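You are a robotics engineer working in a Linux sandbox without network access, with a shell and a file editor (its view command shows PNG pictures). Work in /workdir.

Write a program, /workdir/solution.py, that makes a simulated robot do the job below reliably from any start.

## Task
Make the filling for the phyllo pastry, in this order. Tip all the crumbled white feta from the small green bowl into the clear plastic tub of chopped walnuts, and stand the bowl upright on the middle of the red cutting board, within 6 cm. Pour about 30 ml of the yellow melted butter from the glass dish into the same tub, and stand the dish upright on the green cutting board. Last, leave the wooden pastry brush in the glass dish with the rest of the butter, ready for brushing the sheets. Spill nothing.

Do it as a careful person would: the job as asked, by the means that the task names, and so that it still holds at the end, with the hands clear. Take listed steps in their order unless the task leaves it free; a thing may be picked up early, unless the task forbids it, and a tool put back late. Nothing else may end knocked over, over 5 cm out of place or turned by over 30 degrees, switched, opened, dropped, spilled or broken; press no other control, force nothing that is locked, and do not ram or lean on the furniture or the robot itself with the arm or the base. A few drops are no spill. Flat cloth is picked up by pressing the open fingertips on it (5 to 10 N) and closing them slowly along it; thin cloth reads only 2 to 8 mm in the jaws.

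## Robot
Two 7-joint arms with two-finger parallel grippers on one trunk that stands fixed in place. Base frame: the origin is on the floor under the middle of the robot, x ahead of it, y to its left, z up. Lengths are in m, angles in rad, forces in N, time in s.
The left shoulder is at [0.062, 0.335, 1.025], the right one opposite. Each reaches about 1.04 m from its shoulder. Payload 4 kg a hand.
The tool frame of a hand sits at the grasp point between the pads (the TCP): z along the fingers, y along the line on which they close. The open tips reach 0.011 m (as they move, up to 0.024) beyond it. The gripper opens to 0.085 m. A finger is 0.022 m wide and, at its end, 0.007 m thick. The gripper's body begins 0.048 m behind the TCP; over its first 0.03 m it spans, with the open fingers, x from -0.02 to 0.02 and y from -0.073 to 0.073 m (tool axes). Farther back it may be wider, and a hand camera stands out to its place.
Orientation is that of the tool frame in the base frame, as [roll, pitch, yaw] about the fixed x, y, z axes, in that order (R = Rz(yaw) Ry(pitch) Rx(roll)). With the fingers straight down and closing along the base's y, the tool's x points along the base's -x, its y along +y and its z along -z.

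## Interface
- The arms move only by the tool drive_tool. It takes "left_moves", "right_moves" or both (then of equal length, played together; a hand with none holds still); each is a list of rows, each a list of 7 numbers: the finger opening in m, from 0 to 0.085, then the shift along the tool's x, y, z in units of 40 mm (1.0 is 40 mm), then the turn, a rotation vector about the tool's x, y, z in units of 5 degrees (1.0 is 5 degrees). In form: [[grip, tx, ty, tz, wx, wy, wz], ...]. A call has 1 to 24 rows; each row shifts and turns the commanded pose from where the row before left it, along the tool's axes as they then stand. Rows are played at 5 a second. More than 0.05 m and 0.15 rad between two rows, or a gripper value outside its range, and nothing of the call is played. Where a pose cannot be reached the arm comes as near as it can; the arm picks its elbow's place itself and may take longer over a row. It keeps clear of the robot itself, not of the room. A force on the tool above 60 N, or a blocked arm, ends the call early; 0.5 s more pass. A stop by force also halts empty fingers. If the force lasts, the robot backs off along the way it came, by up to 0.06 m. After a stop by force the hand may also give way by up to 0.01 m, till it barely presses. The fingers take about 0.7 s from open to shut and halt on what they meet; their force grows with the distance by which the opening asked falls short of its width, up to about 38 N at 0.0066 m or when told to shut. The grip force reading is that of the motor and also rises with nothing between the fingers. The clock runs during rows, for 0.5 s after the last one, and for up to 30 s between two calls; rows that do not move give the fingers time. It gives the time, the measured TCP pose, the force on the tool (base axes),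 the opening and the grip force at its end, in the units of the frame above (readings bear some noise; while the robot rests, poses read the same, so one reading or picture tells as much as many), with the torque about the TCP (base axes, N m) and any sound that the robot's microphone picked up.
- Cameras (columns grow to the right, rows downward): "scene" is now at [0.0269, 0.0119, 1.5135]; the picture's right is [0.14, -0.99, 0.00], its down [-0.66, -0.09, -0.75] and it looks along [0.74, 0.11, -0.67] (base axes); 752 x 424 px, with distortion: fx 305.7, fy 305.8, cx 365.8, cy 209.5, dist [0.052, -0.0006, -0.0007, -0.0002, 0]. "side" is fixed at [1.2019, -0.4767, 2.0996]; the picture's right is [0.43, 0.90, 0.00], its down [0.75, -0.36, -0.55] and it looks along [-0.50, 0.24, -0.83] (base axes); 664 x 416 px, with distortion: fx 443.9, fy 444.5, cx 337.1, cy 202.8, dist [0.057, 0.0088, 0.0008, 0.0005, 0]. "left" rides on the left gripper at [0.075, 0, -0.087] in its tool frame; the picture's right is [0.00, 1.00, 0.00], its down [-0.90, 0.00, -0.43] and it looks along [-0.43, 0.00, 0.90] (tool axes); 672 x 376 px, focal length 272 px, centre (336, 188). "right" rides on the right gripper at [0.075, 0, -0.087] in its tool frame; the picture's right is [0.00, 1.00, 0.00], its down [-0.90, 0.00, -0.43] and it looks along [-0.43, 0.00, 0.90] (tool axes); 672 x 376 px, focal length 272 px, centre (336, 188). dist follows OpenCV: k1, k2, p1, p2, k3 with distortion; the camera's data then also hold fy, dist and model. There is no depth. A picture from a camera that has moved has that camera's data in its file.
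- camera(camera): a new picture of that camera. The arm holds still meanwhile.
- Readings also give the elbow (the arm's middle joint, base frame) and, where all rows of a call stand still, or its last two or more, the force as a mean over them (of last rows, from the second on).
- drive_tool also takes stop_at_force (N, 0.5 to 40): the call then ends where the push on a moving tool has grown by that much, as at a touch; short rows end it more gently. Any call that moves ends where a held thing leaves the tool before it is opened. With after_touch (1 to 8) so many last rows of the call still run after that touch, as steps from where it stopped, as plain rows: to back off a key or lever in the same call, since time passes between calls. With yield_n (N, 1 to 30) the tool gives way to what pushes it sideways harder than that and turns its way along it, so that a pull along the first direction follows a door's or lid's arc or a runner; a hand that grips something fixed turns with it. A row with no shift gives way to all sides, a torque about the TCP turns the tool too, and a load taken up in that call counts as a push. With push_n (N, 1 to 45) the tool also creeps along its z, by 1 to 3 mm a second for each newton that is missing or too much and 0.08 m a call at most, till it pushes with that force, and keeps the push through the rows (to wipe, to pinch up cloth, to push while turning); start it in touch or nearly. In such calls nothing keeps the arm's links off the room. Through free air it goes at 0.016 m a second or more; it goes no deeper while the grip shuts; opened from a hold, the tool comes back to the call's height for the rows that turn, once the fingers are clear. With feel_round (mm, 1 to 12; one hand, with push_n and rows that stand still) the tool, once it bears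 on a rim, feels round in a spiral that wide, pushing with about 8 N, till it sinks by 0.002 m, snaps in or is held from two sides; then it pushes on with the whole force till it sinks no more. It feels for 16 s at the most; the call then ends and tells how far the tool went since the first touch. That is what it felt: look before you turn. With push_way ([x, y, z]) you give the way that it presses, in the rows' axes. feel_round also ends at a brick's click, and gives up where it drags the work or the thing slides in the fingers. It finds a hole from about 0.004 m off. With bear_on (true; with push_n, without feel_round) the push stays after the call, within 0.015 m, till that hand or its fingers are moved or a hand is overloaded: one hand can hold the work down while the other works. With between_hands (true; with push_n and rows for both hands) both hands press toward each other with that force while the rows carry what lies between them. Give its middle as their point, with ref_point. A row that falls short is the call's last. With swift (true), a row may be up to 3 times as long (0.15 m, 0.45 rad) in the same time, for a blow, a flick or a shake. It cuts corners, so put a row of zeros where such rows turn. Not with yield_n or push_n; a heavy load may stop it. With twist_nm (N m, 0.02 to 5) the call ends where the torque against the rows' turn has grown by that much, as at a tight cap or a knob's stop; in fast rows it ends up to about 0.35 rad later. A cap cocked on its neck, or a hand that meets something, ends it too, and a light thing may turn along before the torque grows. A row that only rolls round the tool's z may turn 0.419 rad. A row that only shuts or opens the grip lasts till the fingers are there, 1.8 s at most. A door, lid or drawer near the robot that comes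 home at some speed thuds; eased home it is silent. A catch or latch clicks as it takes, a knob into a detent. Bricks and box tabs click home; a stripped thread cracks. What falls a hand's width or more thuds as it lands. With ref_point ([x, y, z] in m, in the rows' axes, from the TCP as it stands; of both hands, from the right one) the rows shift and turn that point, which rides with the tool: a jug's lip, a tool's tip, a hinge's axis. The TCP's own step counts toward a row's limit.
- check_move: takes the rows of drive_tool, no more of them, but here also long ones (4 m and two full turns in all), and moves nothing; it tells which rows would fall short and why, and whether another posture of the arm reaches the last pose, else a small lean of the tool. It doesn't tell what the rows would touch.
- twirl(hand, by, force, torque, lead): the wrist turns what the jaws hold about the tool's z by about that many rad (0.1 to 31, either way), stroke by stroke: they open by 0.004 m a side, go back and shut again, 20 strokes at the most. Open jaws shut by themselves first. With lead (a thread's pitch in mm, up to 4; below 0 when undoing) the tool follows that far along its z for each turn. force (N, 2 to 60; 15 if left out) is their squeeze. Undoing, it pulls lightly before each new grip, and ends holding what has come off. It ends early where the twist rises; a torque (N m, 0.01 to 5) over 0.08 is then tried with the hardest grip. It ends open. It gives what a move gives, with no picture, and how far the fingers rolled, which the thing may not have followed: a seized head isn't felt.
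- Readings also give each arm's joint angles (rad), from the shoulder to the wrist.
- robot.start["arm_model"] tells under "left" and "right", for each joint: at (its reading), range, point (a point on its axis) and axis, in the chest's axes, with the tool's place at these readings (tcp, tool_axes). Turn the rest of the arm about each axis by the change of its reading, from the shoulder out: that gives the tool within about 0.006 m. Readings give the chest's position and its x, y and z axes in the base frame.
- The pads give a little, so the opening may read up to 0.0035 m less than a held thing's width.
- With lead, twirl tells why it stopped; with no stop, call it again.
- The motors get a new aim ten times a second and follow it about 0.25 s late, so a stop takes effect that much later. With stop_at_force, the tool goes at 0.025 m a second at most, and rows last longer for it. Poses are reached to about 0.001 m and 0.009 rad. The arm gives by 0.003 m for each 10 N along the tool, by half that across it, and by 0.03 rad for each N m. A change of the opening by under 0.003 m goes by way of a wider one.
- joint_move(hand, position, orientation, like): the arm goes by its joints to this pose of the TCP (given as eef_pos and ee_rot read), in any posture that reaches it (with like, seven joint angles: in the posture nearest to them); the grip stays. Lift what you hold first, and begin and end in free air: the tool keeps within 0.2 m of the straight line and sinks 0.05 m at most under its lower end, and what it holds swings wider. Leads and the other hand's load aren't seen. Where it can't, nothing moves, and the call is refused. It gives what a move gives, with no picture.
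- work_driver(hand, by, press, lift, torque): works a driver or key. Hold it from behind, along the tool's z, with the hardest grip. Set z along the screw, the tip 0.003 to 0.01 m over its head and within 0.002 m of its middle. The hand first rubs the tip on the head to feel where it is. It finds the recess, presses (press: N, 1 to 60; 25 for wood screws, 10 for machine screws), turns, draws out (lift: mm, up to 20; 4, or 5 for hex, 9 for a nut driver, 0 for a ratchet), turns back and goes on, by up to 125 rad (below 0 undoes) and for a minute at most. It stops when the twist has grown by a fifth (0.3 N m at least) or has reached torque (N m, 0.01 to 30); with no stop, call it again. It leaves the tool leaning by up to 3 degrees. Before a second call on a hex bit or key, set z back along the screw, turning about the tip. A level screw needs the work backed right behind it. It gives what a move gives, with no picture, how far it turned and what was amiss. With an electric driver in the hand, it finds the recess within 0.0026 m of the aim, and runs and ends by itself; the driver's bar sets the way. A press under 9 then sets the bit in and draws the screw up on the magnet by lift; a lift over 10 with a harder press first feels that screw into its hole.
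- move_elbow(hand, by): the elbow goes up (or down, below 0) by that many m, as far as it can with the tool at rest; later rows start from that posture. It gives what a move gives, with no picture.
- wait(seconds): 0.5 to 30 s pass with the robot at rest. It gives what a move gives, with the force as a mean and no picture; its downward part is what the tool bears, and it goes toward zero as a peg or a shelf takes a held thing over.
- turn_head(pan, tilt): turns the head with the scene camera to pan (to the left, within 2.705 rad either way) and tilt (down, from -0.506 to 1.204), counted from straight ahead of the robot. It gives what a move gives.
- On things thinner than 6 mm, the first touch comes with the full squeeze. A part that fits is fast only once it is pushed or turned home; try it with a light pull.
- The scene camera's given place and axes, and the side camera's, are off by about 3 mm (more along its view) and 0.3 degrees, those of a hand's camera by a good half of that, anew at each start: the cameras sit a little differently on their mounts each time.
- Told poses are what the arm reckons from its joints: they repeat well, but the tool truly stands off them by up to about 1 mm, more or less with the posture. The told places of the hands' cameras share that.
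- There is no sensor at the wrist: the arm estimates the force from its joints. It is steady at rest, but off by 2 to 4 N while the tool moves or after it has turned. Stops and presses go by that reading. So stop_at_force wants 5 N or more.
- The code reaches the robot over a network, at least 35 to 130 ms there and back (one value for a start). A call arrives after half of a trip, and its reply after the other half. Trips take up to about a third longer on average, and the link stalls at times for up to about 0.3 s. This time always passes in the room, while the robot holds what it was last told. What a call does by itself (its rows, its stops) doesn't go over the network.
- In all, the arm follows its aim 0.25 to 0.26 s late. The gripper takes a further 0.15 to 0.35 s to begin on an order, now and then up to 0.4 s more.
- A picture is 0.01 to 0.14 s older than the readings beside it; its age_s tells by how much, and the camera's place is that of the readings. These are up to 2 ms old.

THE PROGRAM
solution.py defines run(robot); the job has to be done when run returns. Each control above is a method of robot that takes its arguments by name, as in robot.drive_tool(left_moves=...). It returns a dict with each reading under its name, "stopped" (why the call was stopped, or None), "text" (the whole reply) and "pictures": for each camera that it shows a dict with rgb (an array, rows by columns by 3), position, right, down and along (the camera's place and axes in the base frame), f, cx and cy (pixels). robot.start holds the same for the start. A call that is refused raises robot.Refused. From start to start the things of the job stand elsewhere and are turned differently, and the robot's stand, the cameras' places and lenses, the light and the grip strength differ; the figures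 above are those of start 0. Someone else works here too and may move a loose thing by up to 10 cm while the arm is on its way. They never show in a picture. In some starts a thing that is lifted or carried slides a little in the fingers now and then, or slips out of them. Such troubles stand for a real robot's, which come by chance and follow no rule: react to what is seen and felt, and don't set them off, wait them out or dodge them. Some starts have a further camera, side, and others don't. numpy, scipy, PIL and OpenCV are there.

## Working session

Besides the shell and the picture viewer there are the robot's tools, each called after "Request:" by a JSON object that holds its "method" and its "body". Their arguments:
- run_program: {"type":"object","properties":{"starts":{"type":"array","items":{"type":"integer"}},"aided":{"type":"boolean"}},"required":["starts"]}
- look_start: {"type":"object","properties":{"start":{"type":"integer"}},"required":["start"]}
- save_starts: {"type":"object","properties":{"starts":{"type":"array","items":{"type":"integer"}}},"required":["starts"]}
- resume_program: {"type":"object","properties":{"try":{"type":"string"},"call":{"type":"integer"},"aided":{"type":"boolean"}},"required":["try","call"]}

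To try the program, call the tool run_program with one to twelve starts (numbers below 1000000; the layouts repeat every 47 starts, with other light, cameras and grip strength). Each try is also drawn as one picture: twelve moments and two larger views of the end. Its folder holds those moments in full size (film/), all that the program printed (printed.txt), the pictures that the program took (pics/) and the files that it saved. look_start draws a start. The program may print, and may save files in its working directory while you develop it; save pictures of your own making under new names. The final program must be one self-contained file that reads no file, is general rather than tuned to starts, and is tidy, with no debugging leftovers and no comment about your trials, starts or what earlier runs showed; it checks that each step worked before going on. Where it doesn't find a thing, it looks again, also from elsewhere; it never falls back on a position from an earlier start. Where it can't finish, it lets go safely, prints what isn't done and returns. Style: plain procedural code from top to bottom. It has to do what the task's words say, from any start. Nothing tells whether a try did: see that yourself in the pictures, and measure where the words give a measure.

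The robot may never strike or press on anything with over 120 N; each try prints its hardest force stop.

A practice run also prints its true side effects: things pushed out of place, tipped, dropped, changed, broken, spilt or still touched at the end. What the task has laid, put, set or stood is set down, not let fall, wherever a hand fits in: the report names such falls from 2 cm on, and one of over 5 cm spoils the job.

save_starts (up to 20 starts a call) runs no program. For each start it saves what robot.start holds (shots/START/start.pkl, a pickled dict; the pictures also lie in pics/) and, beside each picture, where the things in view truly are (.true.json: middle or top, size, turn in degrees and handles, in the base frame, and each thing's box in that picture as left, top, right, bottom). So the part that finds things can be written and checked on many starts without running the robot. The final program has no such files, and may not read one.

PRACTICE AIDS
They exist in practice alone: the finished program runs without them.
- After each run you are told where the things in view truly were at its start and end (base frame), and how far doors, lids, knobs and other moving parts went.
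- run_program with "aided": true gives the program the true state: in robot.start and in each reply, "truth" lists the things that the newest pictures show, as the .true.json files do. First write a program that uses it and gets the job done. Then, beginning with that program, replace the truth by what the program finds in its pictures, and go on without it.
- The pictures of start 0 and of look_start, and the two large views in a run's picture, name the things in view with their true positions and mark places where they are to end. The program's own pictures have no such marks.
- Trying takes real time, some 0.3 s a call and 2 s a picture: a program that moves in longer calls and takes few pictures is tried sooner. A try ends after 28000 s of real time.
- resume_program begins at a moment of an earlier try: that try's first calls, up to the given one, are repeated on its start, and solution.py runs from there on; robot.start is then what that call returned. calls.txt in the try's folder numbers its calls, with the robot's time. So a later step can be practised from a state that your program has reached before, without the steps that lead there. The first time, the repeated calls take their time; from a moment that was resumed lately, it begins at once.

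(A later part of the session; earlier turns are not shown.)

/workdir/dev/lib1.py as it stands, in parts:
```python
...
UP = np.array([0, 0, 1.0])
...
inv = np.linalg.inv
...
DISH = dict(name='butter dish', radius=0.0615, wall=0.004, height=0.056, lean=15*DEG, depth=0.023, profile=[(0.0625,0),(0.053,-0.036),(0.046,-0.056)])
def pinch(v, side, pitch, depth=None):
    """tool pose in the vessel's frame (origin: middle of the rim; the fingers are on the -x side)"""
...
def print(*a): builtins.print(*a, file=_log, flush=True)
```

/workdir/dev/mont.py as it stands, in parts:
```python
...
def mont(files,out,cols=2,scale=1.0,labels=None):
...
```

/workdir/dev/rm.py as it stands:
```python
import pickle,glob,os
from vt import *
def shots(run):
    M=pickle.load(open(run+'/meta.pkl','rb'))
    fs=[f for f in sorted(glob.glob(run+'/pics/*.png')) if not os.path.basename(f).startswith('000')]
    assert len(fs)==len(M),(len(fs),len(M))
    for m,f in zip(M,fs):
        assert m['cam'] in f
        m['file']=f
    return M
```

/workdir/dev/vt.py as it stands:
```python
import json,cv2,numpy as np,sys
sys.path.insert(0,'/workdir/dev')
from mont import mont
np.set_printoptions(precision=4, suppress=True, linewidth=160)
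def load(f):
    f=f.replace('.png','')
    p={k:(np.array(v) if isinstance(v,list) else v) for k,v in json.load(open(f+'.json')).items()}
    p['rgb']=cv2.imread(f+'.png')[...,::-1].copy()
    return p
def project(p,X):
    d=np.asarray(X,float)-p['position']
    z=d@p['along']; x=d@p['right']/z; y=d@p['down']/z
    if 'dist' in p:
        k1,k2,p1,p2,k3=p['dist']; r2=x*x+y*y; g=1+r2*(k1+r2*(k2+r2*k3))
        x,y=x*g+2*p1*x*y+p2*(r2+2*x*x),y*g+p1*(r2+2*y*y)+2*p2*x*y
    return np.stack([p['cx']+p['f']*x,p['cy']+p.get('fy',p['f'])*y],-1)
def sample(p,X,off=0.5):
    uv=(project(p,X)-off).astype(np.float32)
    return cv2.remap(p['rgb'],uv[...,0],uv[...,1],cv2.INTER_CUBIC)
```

View /workdir/dev/m1.png

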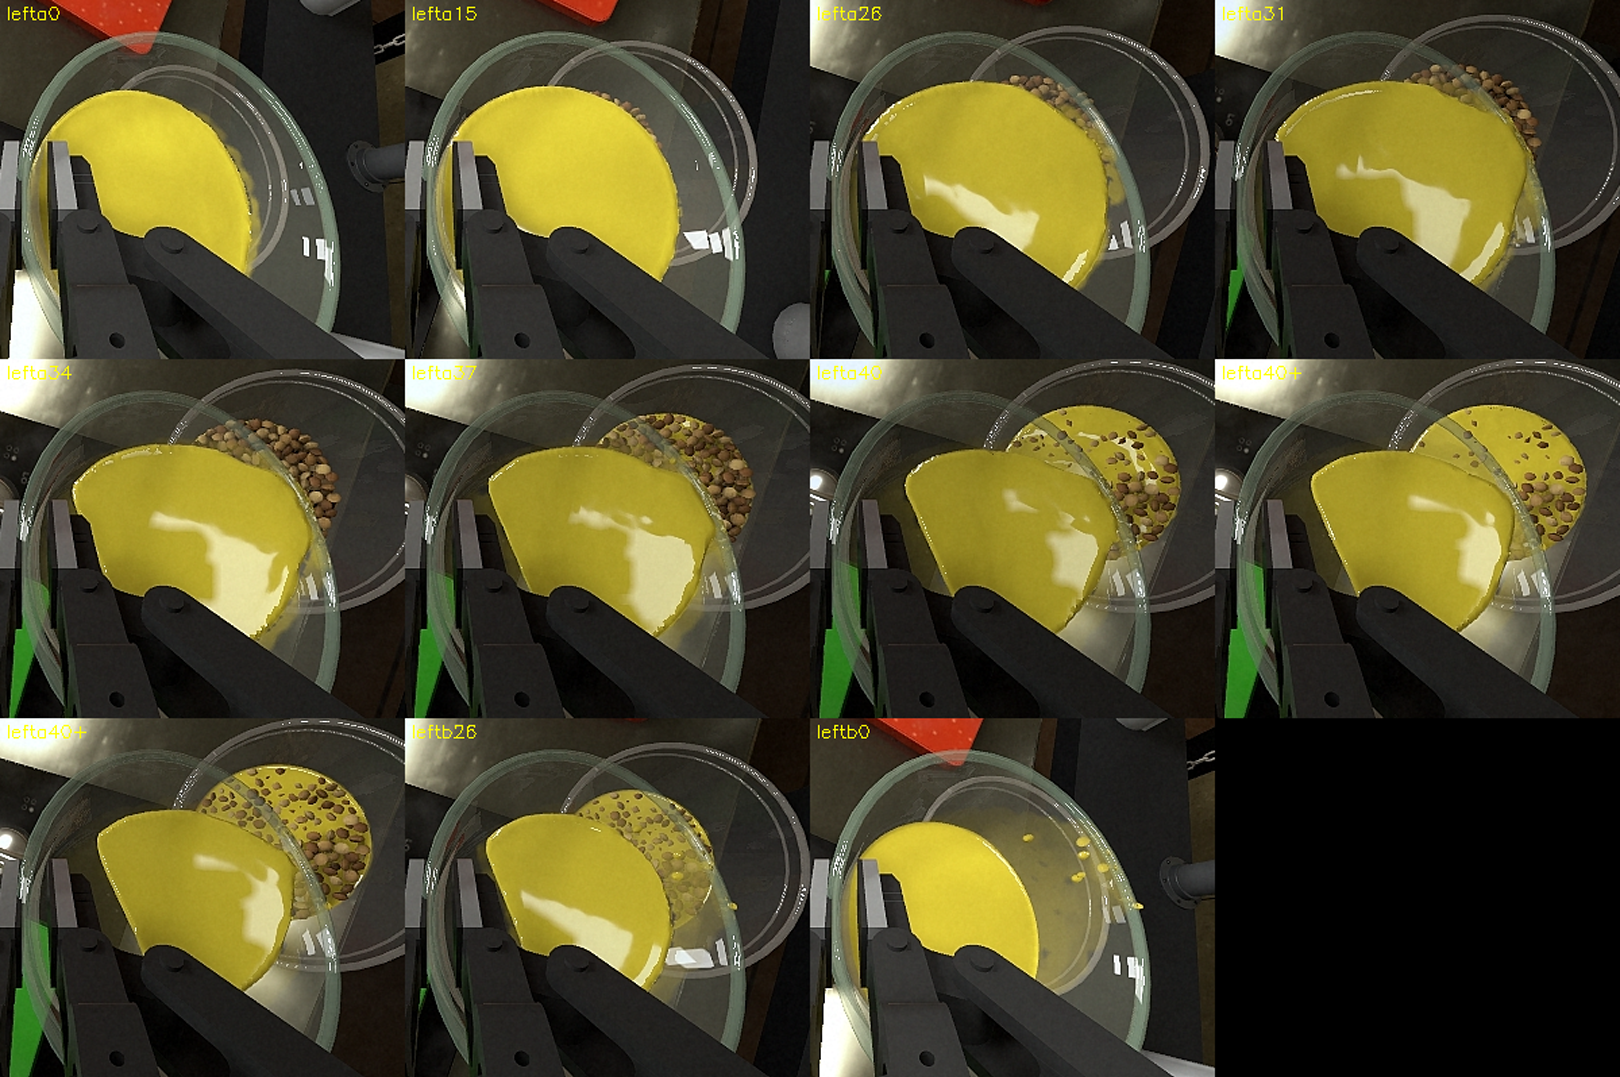

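```bash
cd /workdir/dev; cat > v1.py <<'E'
import numpy as np, cv2
from scipy.spatial.transform import Rotation
from scipy import ndimage
DEG=np.pi/180; UP=np.array([0,0,1.]); inv=np.linalg.inv; norm=np.linalg.norm
def unit(v):
    v = np.asarray(v, float); return v/np.linalg.norm(v, axis=-1, keepdims=True)
def turn(v): return Rotation.from_rotvec(v).as_matrix()
def frame(p=(0,0,0), R=np.eye(3)):
    T = np.eye(4); T[:3,:3] = R; T[:3,3] = p; return T
def apply(T, P): return np.asarray(P) @ T[:3,:3].T + T[:3,3]
def project(p,X):
    d=np.asarray(X,float)-p['position']
    z=np.maximum(d@p['along'],1e-3); x=d@p['right']/z; y=d@p['down']/z
    if 'dist' in p:
        k1,k2,p1,p2,k3=p['dist']; r2=np.minimum(x*x+y*y,4); g=1+r2*(k1+r2*(k2+r2*k3))
        x,y=x*g+2*p1*x*y+p2*(r2+2*x*x),y*g+p1*(r2+2*y*y)+2*p2*x*y
    return np.stack([p['cx']-0.5+p['f']*x,p['cy']-0.5+p.get('fy',p['f'])*y],-1)
def sample(img, uv):
    uv=np.clip(uv,-9,9999).astype(np.float32); flat=uv.reshape(-1,uv.shape[-2],2)
    out=cv2.remap(img,flat[...,0],flat[...,1],cv2.INTER_LINEAR)
    return out.reshape(uv.shape[:-1]+img.shape[2:])
def circle(r, n=120):
    a=np.arange(n)*2*np.pi/n
    return np.stack([r*np.cos(a),r*np.sin(a),0*a],1)
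def finger_mask(p, T, width):
    """1 where the hand's own fingers don't hide the view"""
    m=np.ones(p['rgb'].shape[:2],np.uint8)
    y=width/2; tip=0.024-0.057*(1-np.sqrt(1-(y/0.057-0.11)**2))
    parts=[[(0.012,y-0.001,tip+0.001),(0.012,y+0.013,tip+0.001),(0.012,y+0.018,tip-0.03),(0.012,y-0.001,tip-0.04)],
           [(0.015,y,tip-0.03),(0.015,y+0.036,tip-0.031),(0.015,0.072,-0.058),(0.02,0.072,-0.075),(0.02,0.008,-0.075),(0.02,y,tip-0.05)]]
    for part in parts:
        for s in (1,-1):
            P=np.array([(a*x,s*y_,z) for x,y_,z in part for a in (1,-1)])
            cv2.fillConvexPoly(m,cv2.convexHull(np.round(project(p,apply(T,P))).astype(np.int32)),0)
    return m
def prepare(p, T=None, width=None):
    p['smooth']=cv2.GaussianBlur(p['rgb'].astype(np.float32),(0,0),0.8)
    m=finger_mask(p,T,width) if T is not None else np.ones(p['rgb'].shape[:2],np.uint8)
    p['open']=cv2.erode(m,np.ones((7,7),np.uint8),borderValue=0).astype(np.float32)
    return p
def nudged(T, d):
    return frame(T[:3,3]+d[:3], T[:3,:3] @ turn([d[3],d[4],0]))
def band_evidence(p, uv, nrm, wpx, offs):
    """how much the picture looks like a band of the rim's width at each offset"""
    img=np.log(np.minimum(p['smooth'],255)+20)
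    tan=nrm[:,::-1]*[1,-1]
    at=lambda k: np.median([sample(img,uv[:,None]+nrm[:,None]*(offs[None]+k*wpx[:,None])[...,None]+t*tan[:,None]) for t in (-2,0,2)],0)
    mix=np.array([[1/3,1/3,1/3],[-2.5,2.5,0],[-0.8,-0.8,1.6]]).T
    gap=0.5+1.2/np.median(wpx)
    a=(at(-0.2)-at(-gap))@mix; b=(at(0.2)-at(gap))@mix
    e=np.minimum(norm(a,axis=-1),norm(b,axis=-1))*np.clip((a*b).sum(-1)/(norm(a,axis=-1)*norm(b,axis=-1)+1e-6),0,1)
    return e/(e+0.12)
def fit_rim(p, T, radius, spread, evidence=band_evidence, width=0.004, dbg=None):
    ring=circle(radius); spread=np.array(spread,float); rng=np.random.default_rng(0)
    for shrink in (1,0.35,0.12):
        P=apply(T,ring); uv=project(p,P)
        tan=unit(np.roll(uv,-1,0)-np.roll(uv,1,0)); nrm=tan[:,::-1]*[1,-1]
        nrm*=np.sign(((uv-uv.mean(0))*nrm).sum())
        J=np.stack([((project(p,apply(nudged(T,1e-4*e),ring))-uv)*nrm).sum(1)/1e-4 for e in np.eye(5)],1)
        wpx=width*norm(J[:,:3],axis=1)
        J=J*spread*shrink
        seen=sample(p['open'],uv)>0.99
        if seen.sum()<20: return T,0,0
        span=int(np.clip(2.5*np.median(norm(J[seen],axis=1))+4,6,60))
        offs=np.arange(-span,span+0.1,0.5)
        E=evidence(p,uv,nrm,wpx,offs)
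        ok=sample(p['open'],uv[:,None]+nrm[:,None]*offs[None,:,None])>0.99
        E=np.where(ok,E,0.15)
        rows=np.arange(len(uv))
        best=np.zeros((1,5))
        for sigma,blur in ((1,3),(0.4,2),(0.15,1.5),(0.06,1)):
            Es=ndimage.gaussian_filter1d(E,blur,axis=1)
            D=np.vstack([best,best[rng.integers(len(best),size=2500)]+sigma*rng.standard_normal((2500,5))])
            idx=np.clip(np.round((D@J.T+span)*2).astype(int),0,len(offs)-1)
            best=D[np.argsort(-Es[rows,idx].mean(1))[:25]]
        d=best[0]
        for it in range(4):
            pred=J@d
            W=(E*ok)**3*np.exp(-0.5*((offs[None]-pred[:,None])/1.5)**2)
            peak=(W*offs).sum(1)/(W.sum(1)+1e-9)
            idx=np.clip(np.round((pred+span)*2).astype(int),0,len(offs)-1)
            w=E[rows,idx]*ok[rows,idx]/(1+(peak-pred)**2)
            d=d+np.linalg.solve(J.T@(J*w[:,None])+0.01*np.eye(5),J.T@(w*(peak-pred)))
        T=nudged(T,d*spread*shrink)
    seen=ok[rows,idx]
    if dbg is not None: dbg.update(res=peak-pred,w=w,E=E)
    return T,(E[rows,idx]*seen).sum()/max(seen.sum(),1),seen.mean()
GEO=dict(rb=0.0612,zf=-0.047,r0=0.0455,r1=0.0592,bulge=0.0)
def inner_radius(z,g=GEO):
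    f=(z-g['zf'])/(0-g['zf']); return g['r0']+(g['r1']-g['r0'])*f+4*g['bulge']*f*(1-f)
def volume(up,level,g=GEO):
    z=np.linspace(g['zf'],0.002,200); r=inner_radius(z,g); s=max(np.hypot(up[0],up[1]),0.01)
    c=np.clip((up[2]*z-level)/s/r,-1,1)
    return 1e6*np.trapezoid(r*r*(np.arccos(c)-c*np.sqrt(1-c*c)),z)
def yellowness(img):
    return np.minimum(img[...,0],img[...,1])-img[...,2]
def outline_points(p,T):
    """edge pixels of the butter, found along rays from its middle"""
    Y=yellowness(p['smooth'])
    up=T[2,:3]; down=-unit([up[0]+1e-9,up[1],0])
    c=project(p,apply(T,[[*(down[:2]*0.025*min(1,np.hypot(*up[:2])/0.5)),-0.04]]))[0]
    a=np.arange(120)*np.pi/60; t=np.arange(5,150,0.25)
    uv=c+np.stack([np.cos(a),np.sin(a)],1)[:,None]*t[None,:,None]
    y=sample(Y,uv); ok=sample(p['open'],uv)>0.99; B=sample(p['smooth'],uv)[...,2]
    ref=np.percentile(y[:,:120],80)
    g=-ndimage.gaussian_filter1d(y,3,axis=1,order=1)*4/ref
    out=[]
    for i in range(120):
        gi=g[i].copy(); gi[:12]=0; gi[-13:]=0
        gi[12:-12]*=(y[i,:-24]>0.7*ref)&(y[i,24:]<0.6*ref)
        ks=np.where(gi>0.1)[0]
        for k in ks:
            if gi[k]<gi[max(0,k-8):k+9].max(): continue
            if B[i,k-12:k+13].max()>125: continue
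            if ok[i,k-8:k+9].all(): out.append(uv[i,k])
            break
    return np.array(out)
def rays(p,uv):
    x=(uv[...,0]+0.5-p['cx'])/p['f']; y=(uv[...,1]+0.5-p['cy'])/p['f']
    return p['along']+x[...,None]*p['right']+y[...,None]*p['down']
def hit_inside(p,T,uv,g=GEO):
    o=apply(inv(T),p['position']); d=rays(p,uv)@T[:3,:3]
    t=(g['zf']-o[2])/d[:,2]; lo=t-0.2
    ts=t[:,None]-np.arange(0,0.12,0.0005)[None]
    P=o+ts[...,None]*d[:,None]
    f=np.hypot(P[...,0],P[...,1])-inner_radius(P[...,2],g)
    k=(f<0).argmax(1); i=np.arange(len(k)); k0=np.maximum(k-1,0)
    w=np.where(k>0,f[i,k0]/(f[i,k0]-f[i,k]+1e-12),0)[:,None]
    return P[i,k0]*(1-w)+P[i,k]*w
def draw(im,uv,col,z=1):
    for u in uv:
        if abs(u).max()<3000: cv2.circle(im,tuple(np.round((u+0.5)*z-0.5).astype(int)),1,col,-1)
E
cat > t2.py <<'E'
from rm import shots, load, mont
from v1 import *
import pickle,time
np.set_printoptions(precision=1,suppress=True,linewidth=200)
exec(open('lib1.py').read().split("BOWL = ")[1].join(["BOWL = ",""]).split("def tipped")[0])
G=pinch(DISH,1,45*DEG,0.033)
ims=[];data=[]
for run in ('010_start3','010_start16'):
  for m in shots('../runs/'+run):
    if m['cam']!='left' or m['tag'] in('brush','brushpre','brushheld','over','laid','left'): continue
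    free=m['tag'] in ('dish0','pre','dish1')
    p=prepare(load(m['file']),m['tool']['left'],0.085 if m['tag']=='dish0' else 0.026 if free else 0.0085)
    tr=m['truth']['butter dish']
    t0=time.time()
    if free: T,s,v=fit_rim(p,frame(np.array(tr['centre'])+[0.003,-0.002,0.026]),GEO['rb'],[.005,.005,.003,0,0])
    else: T,s,v=fit_rim(p,m['tool']['left']@inv(G),GEO['rb'],[.004,.004,.004,.07,.07])
    dt=time.time()-t0
    uv=outline_points(p,T); P=hit_inside(p,T,uv); lv=P@T[2,:3]
    fl=P[:,2]<GEO['zf']+1e-5
    print(run,m['tag'].ljust(7),'score %.2f seen %.2f'%(s,v),'err',(apply(T,[0,0,-0.026])-tr['centre'])*1000,'tilt %.1f'%(np.arccos(min(1,T[2,2]))/DEG),tr['tilt'],'n',len(uv),'lv',np.percentile(lv,[15,50,85])*1000,'floor %.1f'%(np.median(lv[fl])*1000 if fl.any() else 0),'V %.1f'%volume(T[2,:3],np.median(lv)),'%.2fs'%dt)
    data.append(dict(run=run,tag=m['tag'],p={k:v for k,v in p.items() if k not in('rgb','smooth','open')},T=T,uv=uv))
    if m['tag'] in ('pre','a0','a26','a37','b0','dish1'):
        im=p['rgb'][...,::-1].copy(); draw(im,project(p,apply(T,circle(GEO['rb'],40))),(0,0,255)); draw(im,uv,(255,0,0))
        e=cv2.Canny((p['open']*255).astype(np.uint8),50,100)>0; im[e]=(255,0,255)
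        ims.append(im[110:,240:620])
pickle.dump(data,open('cal.pkl','wb'))
mont(ims,'m1.png',4,1)
E
python3 t2.py
```

```text
010_start3 dish0   score 0.68 seen 1.00 err [-1.4  1.3  0.3] tilt 0.0 0 n 1 lv [-0. -0. -0.] floor 0.0 V 406.9 0.07s
010_start3 pre     score 0.42 seen 0.68 err [-0.7  2.   1.4] tilt 0.0 0 n 44 lv [-47.  -31.2 -29.8] floor -47.0 V 113.7 0.06s
010_start3 gripped score 0.48 seen 0.54 err [-1.1  0.7  1.9] tilt 3.6 0 n 37 lv [-31.5 -31.  -30.7] floor 0.0 V 115.1 0.06s
010_start3 a0      score 0.72 seen 0.53 err [-0.2  1.5  0.4] tilt 2.7 2 n 43 lv [-32.6 -31.  -30. ] floor 0.0 V 115.0 0.07s
010_start3 a15     score 0.66 seen 0.53 err [-0.7  0.1 -0.4] tilt 16.4 17 n 51 lv [-31.6 -30.9 -30.3] floor 0.0 V 110.2 0.06s
010_start3 a26     score 0.59 seen 0.53 err [-0.6  0.8  0.2] tilt 27.9 28 n 41 lv [-32.7 -31.8 -29.3] floor 0.0 V 98.5 0.06s
010_start3 a31     score 0.43 seen 0.55 err [-1.4  0.6  0.5] tilt 32.4 33 n 39 lv [-34.1 -32.2 -30.9] floor 0.0 V 96.1 0.08s
010_start3 a34     score 0.43 seen 0.54 err [-1.2  1.   0.5] tilt 36.0 36 n 27 lv [-36.6 -34.7 -32.7] floor 0.0 V 80.4 0.06s
010_start3 a37     score 0.42 seen 0.55 err [-1.2  0.9 -0.3] tilt 38.4 39 n 32 lv [-38.3 -37.1 -35.4] floor -36.6 V 66.5 0.07s
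010_start3 a40     score 0.50 seen 0.53 err [-1.1  3.2  7.1] tilt 42.9 42 n 26 lv [-38.4 -36.1 -34.4] floor -37.4 V 73.8 0.06s
010_start3 a40+    score 0.51 seen 0.53 err [-1.2  3.2  7.6] tilt 43.2 42 n 26 lv [-38.1 -36.  -33.9] floor -38.1 V 74.5 0.07s
010_start3 a40+    score 0.52 seen 0.53 err [-1.2  3.2  7.8] tilt 43.4 42 n 30 lv [-39.  -36.6 -34.1] floor -37.4 V 71.4 0.06s
010_start3 b26     score 0.54 seen 0.55 err [-1.1  1.4  1.6] tilt 28.7 28 n 27 lv [-40.6 -39.3 -37.8] floor 0.0 V 51.9 0.06s
010_start3 b0      score 0.68 seen 0.53 err [-1.3  1.3 -0.8] tilt 1.9 2 n 30 lv [-41.2 -39.8 -38.4] floor 0.0 V 49.2 0.06s
010_start3 dish1   score 0.59 seen 0.72 err [-0.9  0.3 -0.4] tilt 0.0 0 n 62 lv [-47.  -40.3 -38.5] floor -47.0 V 45.8 0.07s
010_start16 dish0   score 0.56 seen 1.00 err [-1.3  1.2 -1.5] tilt 0.0 0 n 2 lv [-30.1 -30.1 -30.1] floor 0.0 V 122.1 0.05s
010_start16 pre     score 0.45 seen 0.68 err [-1.4  0.8 -0.7] tilt 0.0 0 n 48 lv [-47.  -30.6 -30.2] floor -47.0 V 118.6 0.06s
010_start16 gripped score 0.43 seen 0.53 err [ 0.8  0.  -2.9] tilt 0.7 0 n 35 lv [-31.  -30.2 -29.6] floor 0.0 V 121.6 0.06s
010_start16 a0      score 0.69 seen 0.54 err [-0.6  0.5 -1.9] tilt 3.5 4 n 44 lv [-29.8 -29.  -28.5] floor 0.0 V 131.0 0.08s
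010_start16 a15     score 0.65 seen 0.54 err [-0.1  1.4 -1.1] tilt 17.7 18 n 52 lv [-31.2 -30.8 -29.8] floor 0.0 V 110.7 0.06s
010_start16 a26     score 0.61 seen 0.54 err [-0.3  1.2 -1.6] tilt 28.3 29 n 44 lv [-32.4 -31.  -29.7] floor 0.0 V 104.5 0.06s
010_start16 a31     score 0.45 seen 0.54 err [-0.1  1.5 -2.2] tilt 33.2 34 n 42 lv [-34.2 -32.8 -31.3] floor 0.0 V 92.4 0.06s
010_start16 a34     score 0.47 seen 0.53 err [-0.2  0.7 -4.5] tilt 34.6 37 n 53 lv [-36.8 -35.1 -33.7] floor -37.6 V 77.1 0.07s
010_start16 a37     score 0.49 seen 0.54 err [-0.8  1.3 -1.7] tilt 38.9 39 n 50 lv [-38.9 -37.3 -35.9] floor -36.7 V 65.3 0.06s
010_start16 a40     score 0.44 seen 0.54 err [-0.3  1.1 -3.1] tilt 42.0 43 n 47 lv [-41.1 -39.3 -29.1] floor -38.7 V 55.7 0.07s
010_start16 a40+    score 0.53 seen 0.53 err [-0.6  1.4 -1.2] tilt 43.2 43 n 46 lv [-40.9 -39.  -27.6] floor -37.7 V 57.6 0.06s
010_start16 a40+    score 0.53 seen 0.53 err [-0.6  1.3 -1. ] tilt 43.3 43 n 48 lv [-43.  -40.3 -36.9] floor -37.9 V 51.0 0.06s
010_start16 b26     score 0.57 seen 0.54 err [-0.2  1.7 -1.2] tilt 28.9 29 n 46 lv [-41.8 -40.7 -38.2] floor -40.7 V 44.8 0.06s
010_start16 b0      score 0.64 seen 0.54 err [-1.5 -0.3 -2.4] tilt 2.3 3 n 29 lv [-41.2 -39.9 -38.3] floor 0.0 V 48.3 0.06s
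010_start16 dish1   score 0.60 seen 0.72 err [-0.9  0.1 -2.6] tilt 0.0 0 n 57 lv [-44.7 -39.6 -39.3] floor -47.0 V 50.3 0.05s
```

View /workdir/dev/m1.png

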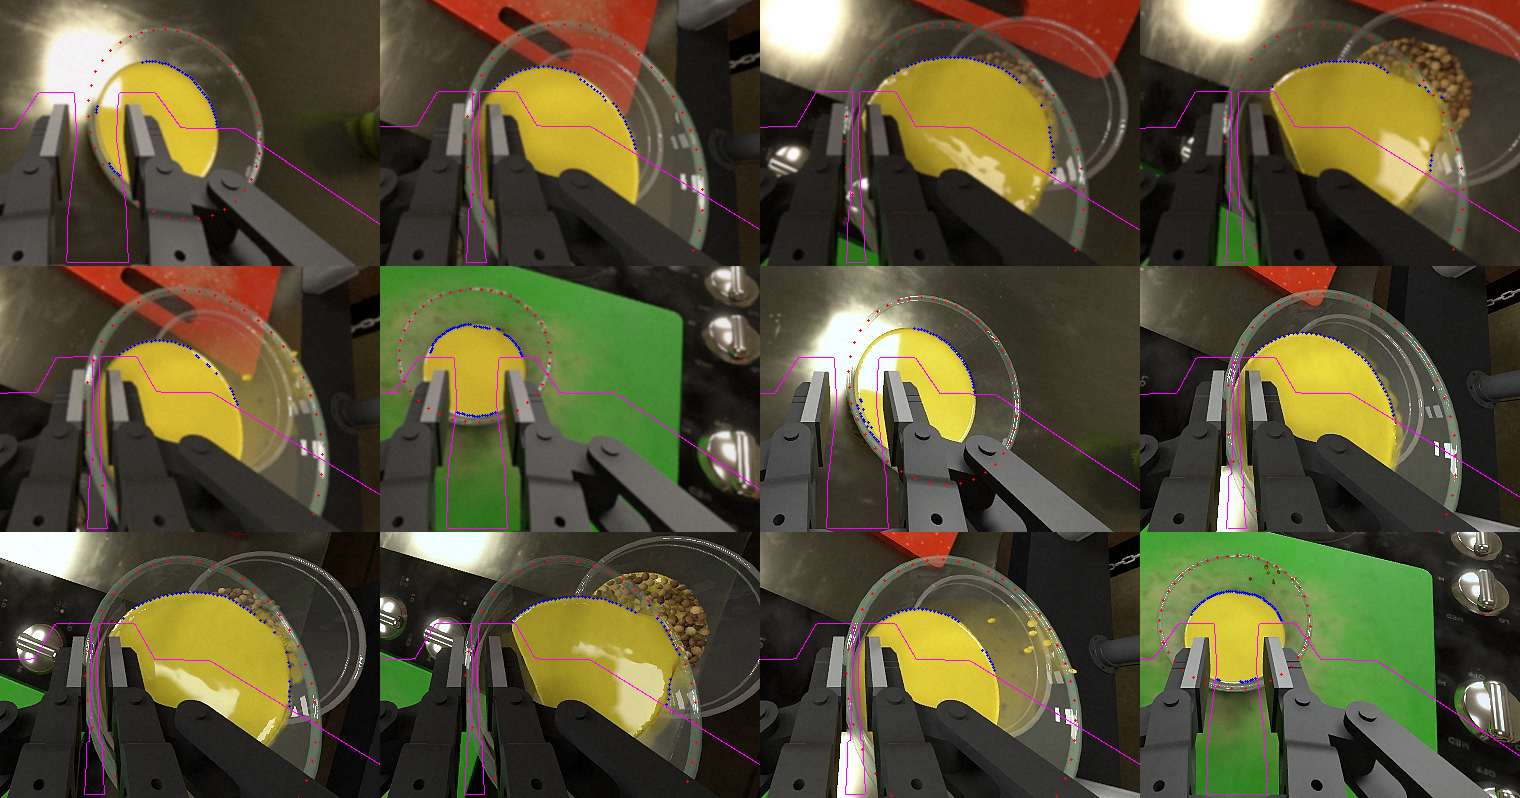

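```bash
cd /workdir && ls dev runs && cat dev/lib1.py
```

```text
dev:
cal.pkl
e1.py
e2.py
e3.py
e4.py
e5.py
lay.py
lib0.py
lib1.py
m1.png
m2.png
mont.py
rm.py
summ.py
t1.py
t2.py
v1.py
vt.py

runs:
003_start3
004_start0
005_start0
006_start0
007_start0
008_start3
009_start0
009_start11
009_start14
009_start2
009_start4
009_start7
010_start16
010_start22
010_start3
import numpy as np, cv2, pickle, itertools
from scipy.spatial.transform import Rotation
np.set_printoptions(precision=4, suppress=True, linewidth=160)
DEG = np.pi/180
UP = np.array([0, 0, 1.0])
COUNTER = 0.94
S = {}
def unit(v):
    v = np.asarray(v, float); return v/np.linalg.norm(v, axis=-1, keepdims=True)
def turn(v): return Rotation.from_rotvec(v).as_matrix()
def heading(a): return np.array([np.cos(a), np.sin(a), 0.0])
def frame(p=(0,0,0), R=np.eye(3)):
    T = np.eye(4); T[:3,:3] = R; T[:3,3] = p; return T
def yawed(a): return frame(R=turn([0,0,a]))
def pitched(a): return frame(R=turn([0,a,0]))
def raised(T, h): return frame(UP*h) @ T
inv = np.linalg.inv
def note(r):
    S['last'] = r
    if 'truth' in r: S['truth'].update({x['name']: x for x in r['truth']})
    return r
def init(robot):
    S['robot'] = robot; S['truth'] = {}
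    note(robot.start)
    if 'left_eef_pos' not in robot.start: note(robot.wait(seconds=0.5))
    r = S['last']
    S['grip'] = {h: (0.0 if r[h+'_finger_force']>10 else min(0.085,r[h+'_gripper_width'])) for h in ('left','right')}
def tool(h):
    r = S['last']
    return frame(r[h+'_eef_pos'], Rotation.from_euler('xyz', r[h+'_ee_rot']).as_matrix())
def aim(az, pitch, roll=0):
    z = np.cos(pitch)*heading(az) - np.sin(pitch)*UP
    y = heading(az-np.pi/2)
    return np.column_stack([np.cross(y, z), y, z]) @ turn([0, 0, roll])
def step_between(A, B):
    D = inv(A) @ B
    return D[:3,3], Rotation.from_matrix(D[:3,:3]).as_rotvec()
def blend(A, B, f):
    s, w = step_between(A, B)
    return A @ frame(s*f, turn(w*f))
def rows_along(poses, g):
    rows = []
    for A, B in zip(poses, poses[1:]):
        s, w = step_between(A, B)
        rows.append([float(x) for x in (g, *(s/0.04), *(w/(5*DEG)))])
    return rows
def move(h, way, speed=0.2, spin=0.6, g=None, quiet=False, **kw):
    if g is not None: S['grip'][h] = g
    way = [tool(h)] + list(way)
    cost = [0]
    for A, B in zip(way, way[1:]):
        s, w = step_between(A, B)
        cost.append(cost[-1] + 5*max(np.linalg.norm(s)/speed, np.linalg.norm(w)/spin, 1e-6))
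    calls = int(np.ceil(cost[-1]/21))
    part = cost[-1]/calls
    n = int(np.ceil(part+3))
    pace = np.minimum(4, np.minimum(np.arange(n)+1, n-np.arange(n)))
    for k in range(calls):
        at = np.interp(part*(k+np.cumsum(pace)/pace.sum()), cost, np.arange(len(way)))
        poses = [tool(h)]
        for a in at:
            i = min(int(a), len(way)-2)
            poses.append(blend(way[i], way[i+1], a-i))
        r = note(S['robot'].drive_tool(**{h+'_moves': rows_along(poses, S['grip'][h])}, **kw))
        extra = [k for k in r if k not in KNOWN and not k.startswith(('left_','right_')) and 'joints allow' not in k]
        if extra: print('EXTRA', {k: r[k] for k in extra})
        if r['stopped']:
            print('STOPPED', r['stopped']); break
    s, w = step_between(way[-1], tool(h))
    if not quiet: print('go', h, 't', r['time_s'], r[h+'_eef_pos'], 'err %.1f %.2f' % (np.linalg.norm(s)*1000, np.linalg.norm(w)/DEG), 'q', np.round(r[h+'_joint angles'],1), 'F', r[h+'_contact_force'], 'w', r[h+'_gripper_width'])
    return r
KNOWN = {'stopped','text','time_s','chest position','chest axes','head pan, tilt','truth','pictures'}
def grip(h, g, n=1):
    S['grip'][h] = g
    r = note(S['robot'].drive_tool(**{h+'_moves': [[g,0,0,0,0,0,0]]*n}))
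    print('grip', h, r['time_s'], r[h+'_gripper_width'], r[h+'_finger_force'], r[h+'_contact_force'], r['stopped'])
    return r
def cam(c, *names):
    r = S['robot'].camera(camera=c)
    if 'truth' in r: S['truth'].update({x['name']: x for x in r['truth']})
    for n in names: print('   true', {k: v for k, v in S['truth'][n].items() if k not in ('size', 'box')})
    return r['pictures'][c]
def jump(h, T, like=None):
    kw = {'like': like} if like else {}
    r = note(S['robot'].joint_move(hand=h, position=T[:3,3].tolist(), orientation=Rotation.from_matrix(T[:3,:3]).as_euler('xyz').tolist(), **kw))
    print('jump', h, r['time_s'], np.round(r[h+'_joint angles'],2), r['stopped'])
def in_reach(h, way):
    r = S['robot'].check_move(**{h+'_moves': rows_along([tool(h)]+list(way), S['grip'][h])})
    if 'every row is in reach' not in r['text']: print('CHECK', r['text'])
    return 'every row is in reach' in r['text']
CAM = np.array([0.075, 0, -0.087]); LOOK = unit([-0.43, 0, 0.903])
def view(target, az, pitch, dist, roll=0):
    R = aim(az, pitch, roll)
    return frame(np.asarray(target) - R@LOOK*dist - R@CAM, R)
SH = {'left': np.array([0.06, 0.33, 1.025]), 'right': np.array([0.06, -0.33, 1.025])}
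SIDE = {'left': 1, 'right': -1}
def azim(h, p): return np.arctan2(p[1]-SH[h][1], p[0]-SH[h][0])
def home(h): return frame([0.36, SIDE[h]*0.66, 1.25], aim(SIDE[h]*0.83, 65*DEG))
BOWL = dict(name='pinch bowl', radius=0.046, wall=0.004, height=0.057, lean=10*DEG, depth=0.019, profile=[(0.046,0),(0.042,-0.027),(0.026,-0.057)])
DISH = dict(name='butter dish', radius=0.0615, wall=0.004, height=0.056, lean=15*DEG, depth=0.023, profile=[(0.0625,0),(0.053,-0.036),(0.046,-0.056)])
def pinch(v, side, pitch, depth=None):
    """tool pose in the vessel's frame (origin: middle of the rim; the fingers are on the -x side)"""
    h = depth or v['depth']
    out = np.array([-1.0, 0, 0]); t = np.array([0, side, 0.0])
    w = np.cos(v['lean'])*UP + np.sin(v['lean'])*out
    z = np.cos(pitch)*t - np.sin(pitch)*w; x = np.sin(pitch)*t + np.cos(pitch)*w
    back = min(h/np.tan(pitch), 0.0375*np.cos(pitch)); front = min(h*np.tan(pitch), 0.022*np.sin(pitch))
    sag = (back+front)**2/8/v['radius']
    corner = out*(v['radius']-v['wall']/2-sag/2) - h*w + t*(back-front)/2
    return frame(corner - 0.024*z + 0.011*x, np.column_stack([x, np.cross(z, x), z]))
def tipped(v, tub, way, lip, tilt, short):
    """vessel pose with the lip over the tub"""
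    pr = np.array(v['profile'])
    low = ((v['radius']-pr[:,0])*np.sin(tilt) + pr[:,1]*np.cos(tilt)).min()
    return frame(tub + UP*(0.012-low)) @ yawed(way) @ frame([-short,0,0]) @ pitched(tilt) @ frame([-v['radius'],0,0]) @ yawed(-lip)
def facing(h, c, G):
    w = G[:3,3] - 0.3095*G[:3,2]
    return frame(c) @ yawed(azim(h, c) + np.pi - np.arctan2(w[1], w[0]))
import builtins
_log = open('log.txt', 'w')
def print(*a): builtins.print(*a, file=_log, flush=True)
```

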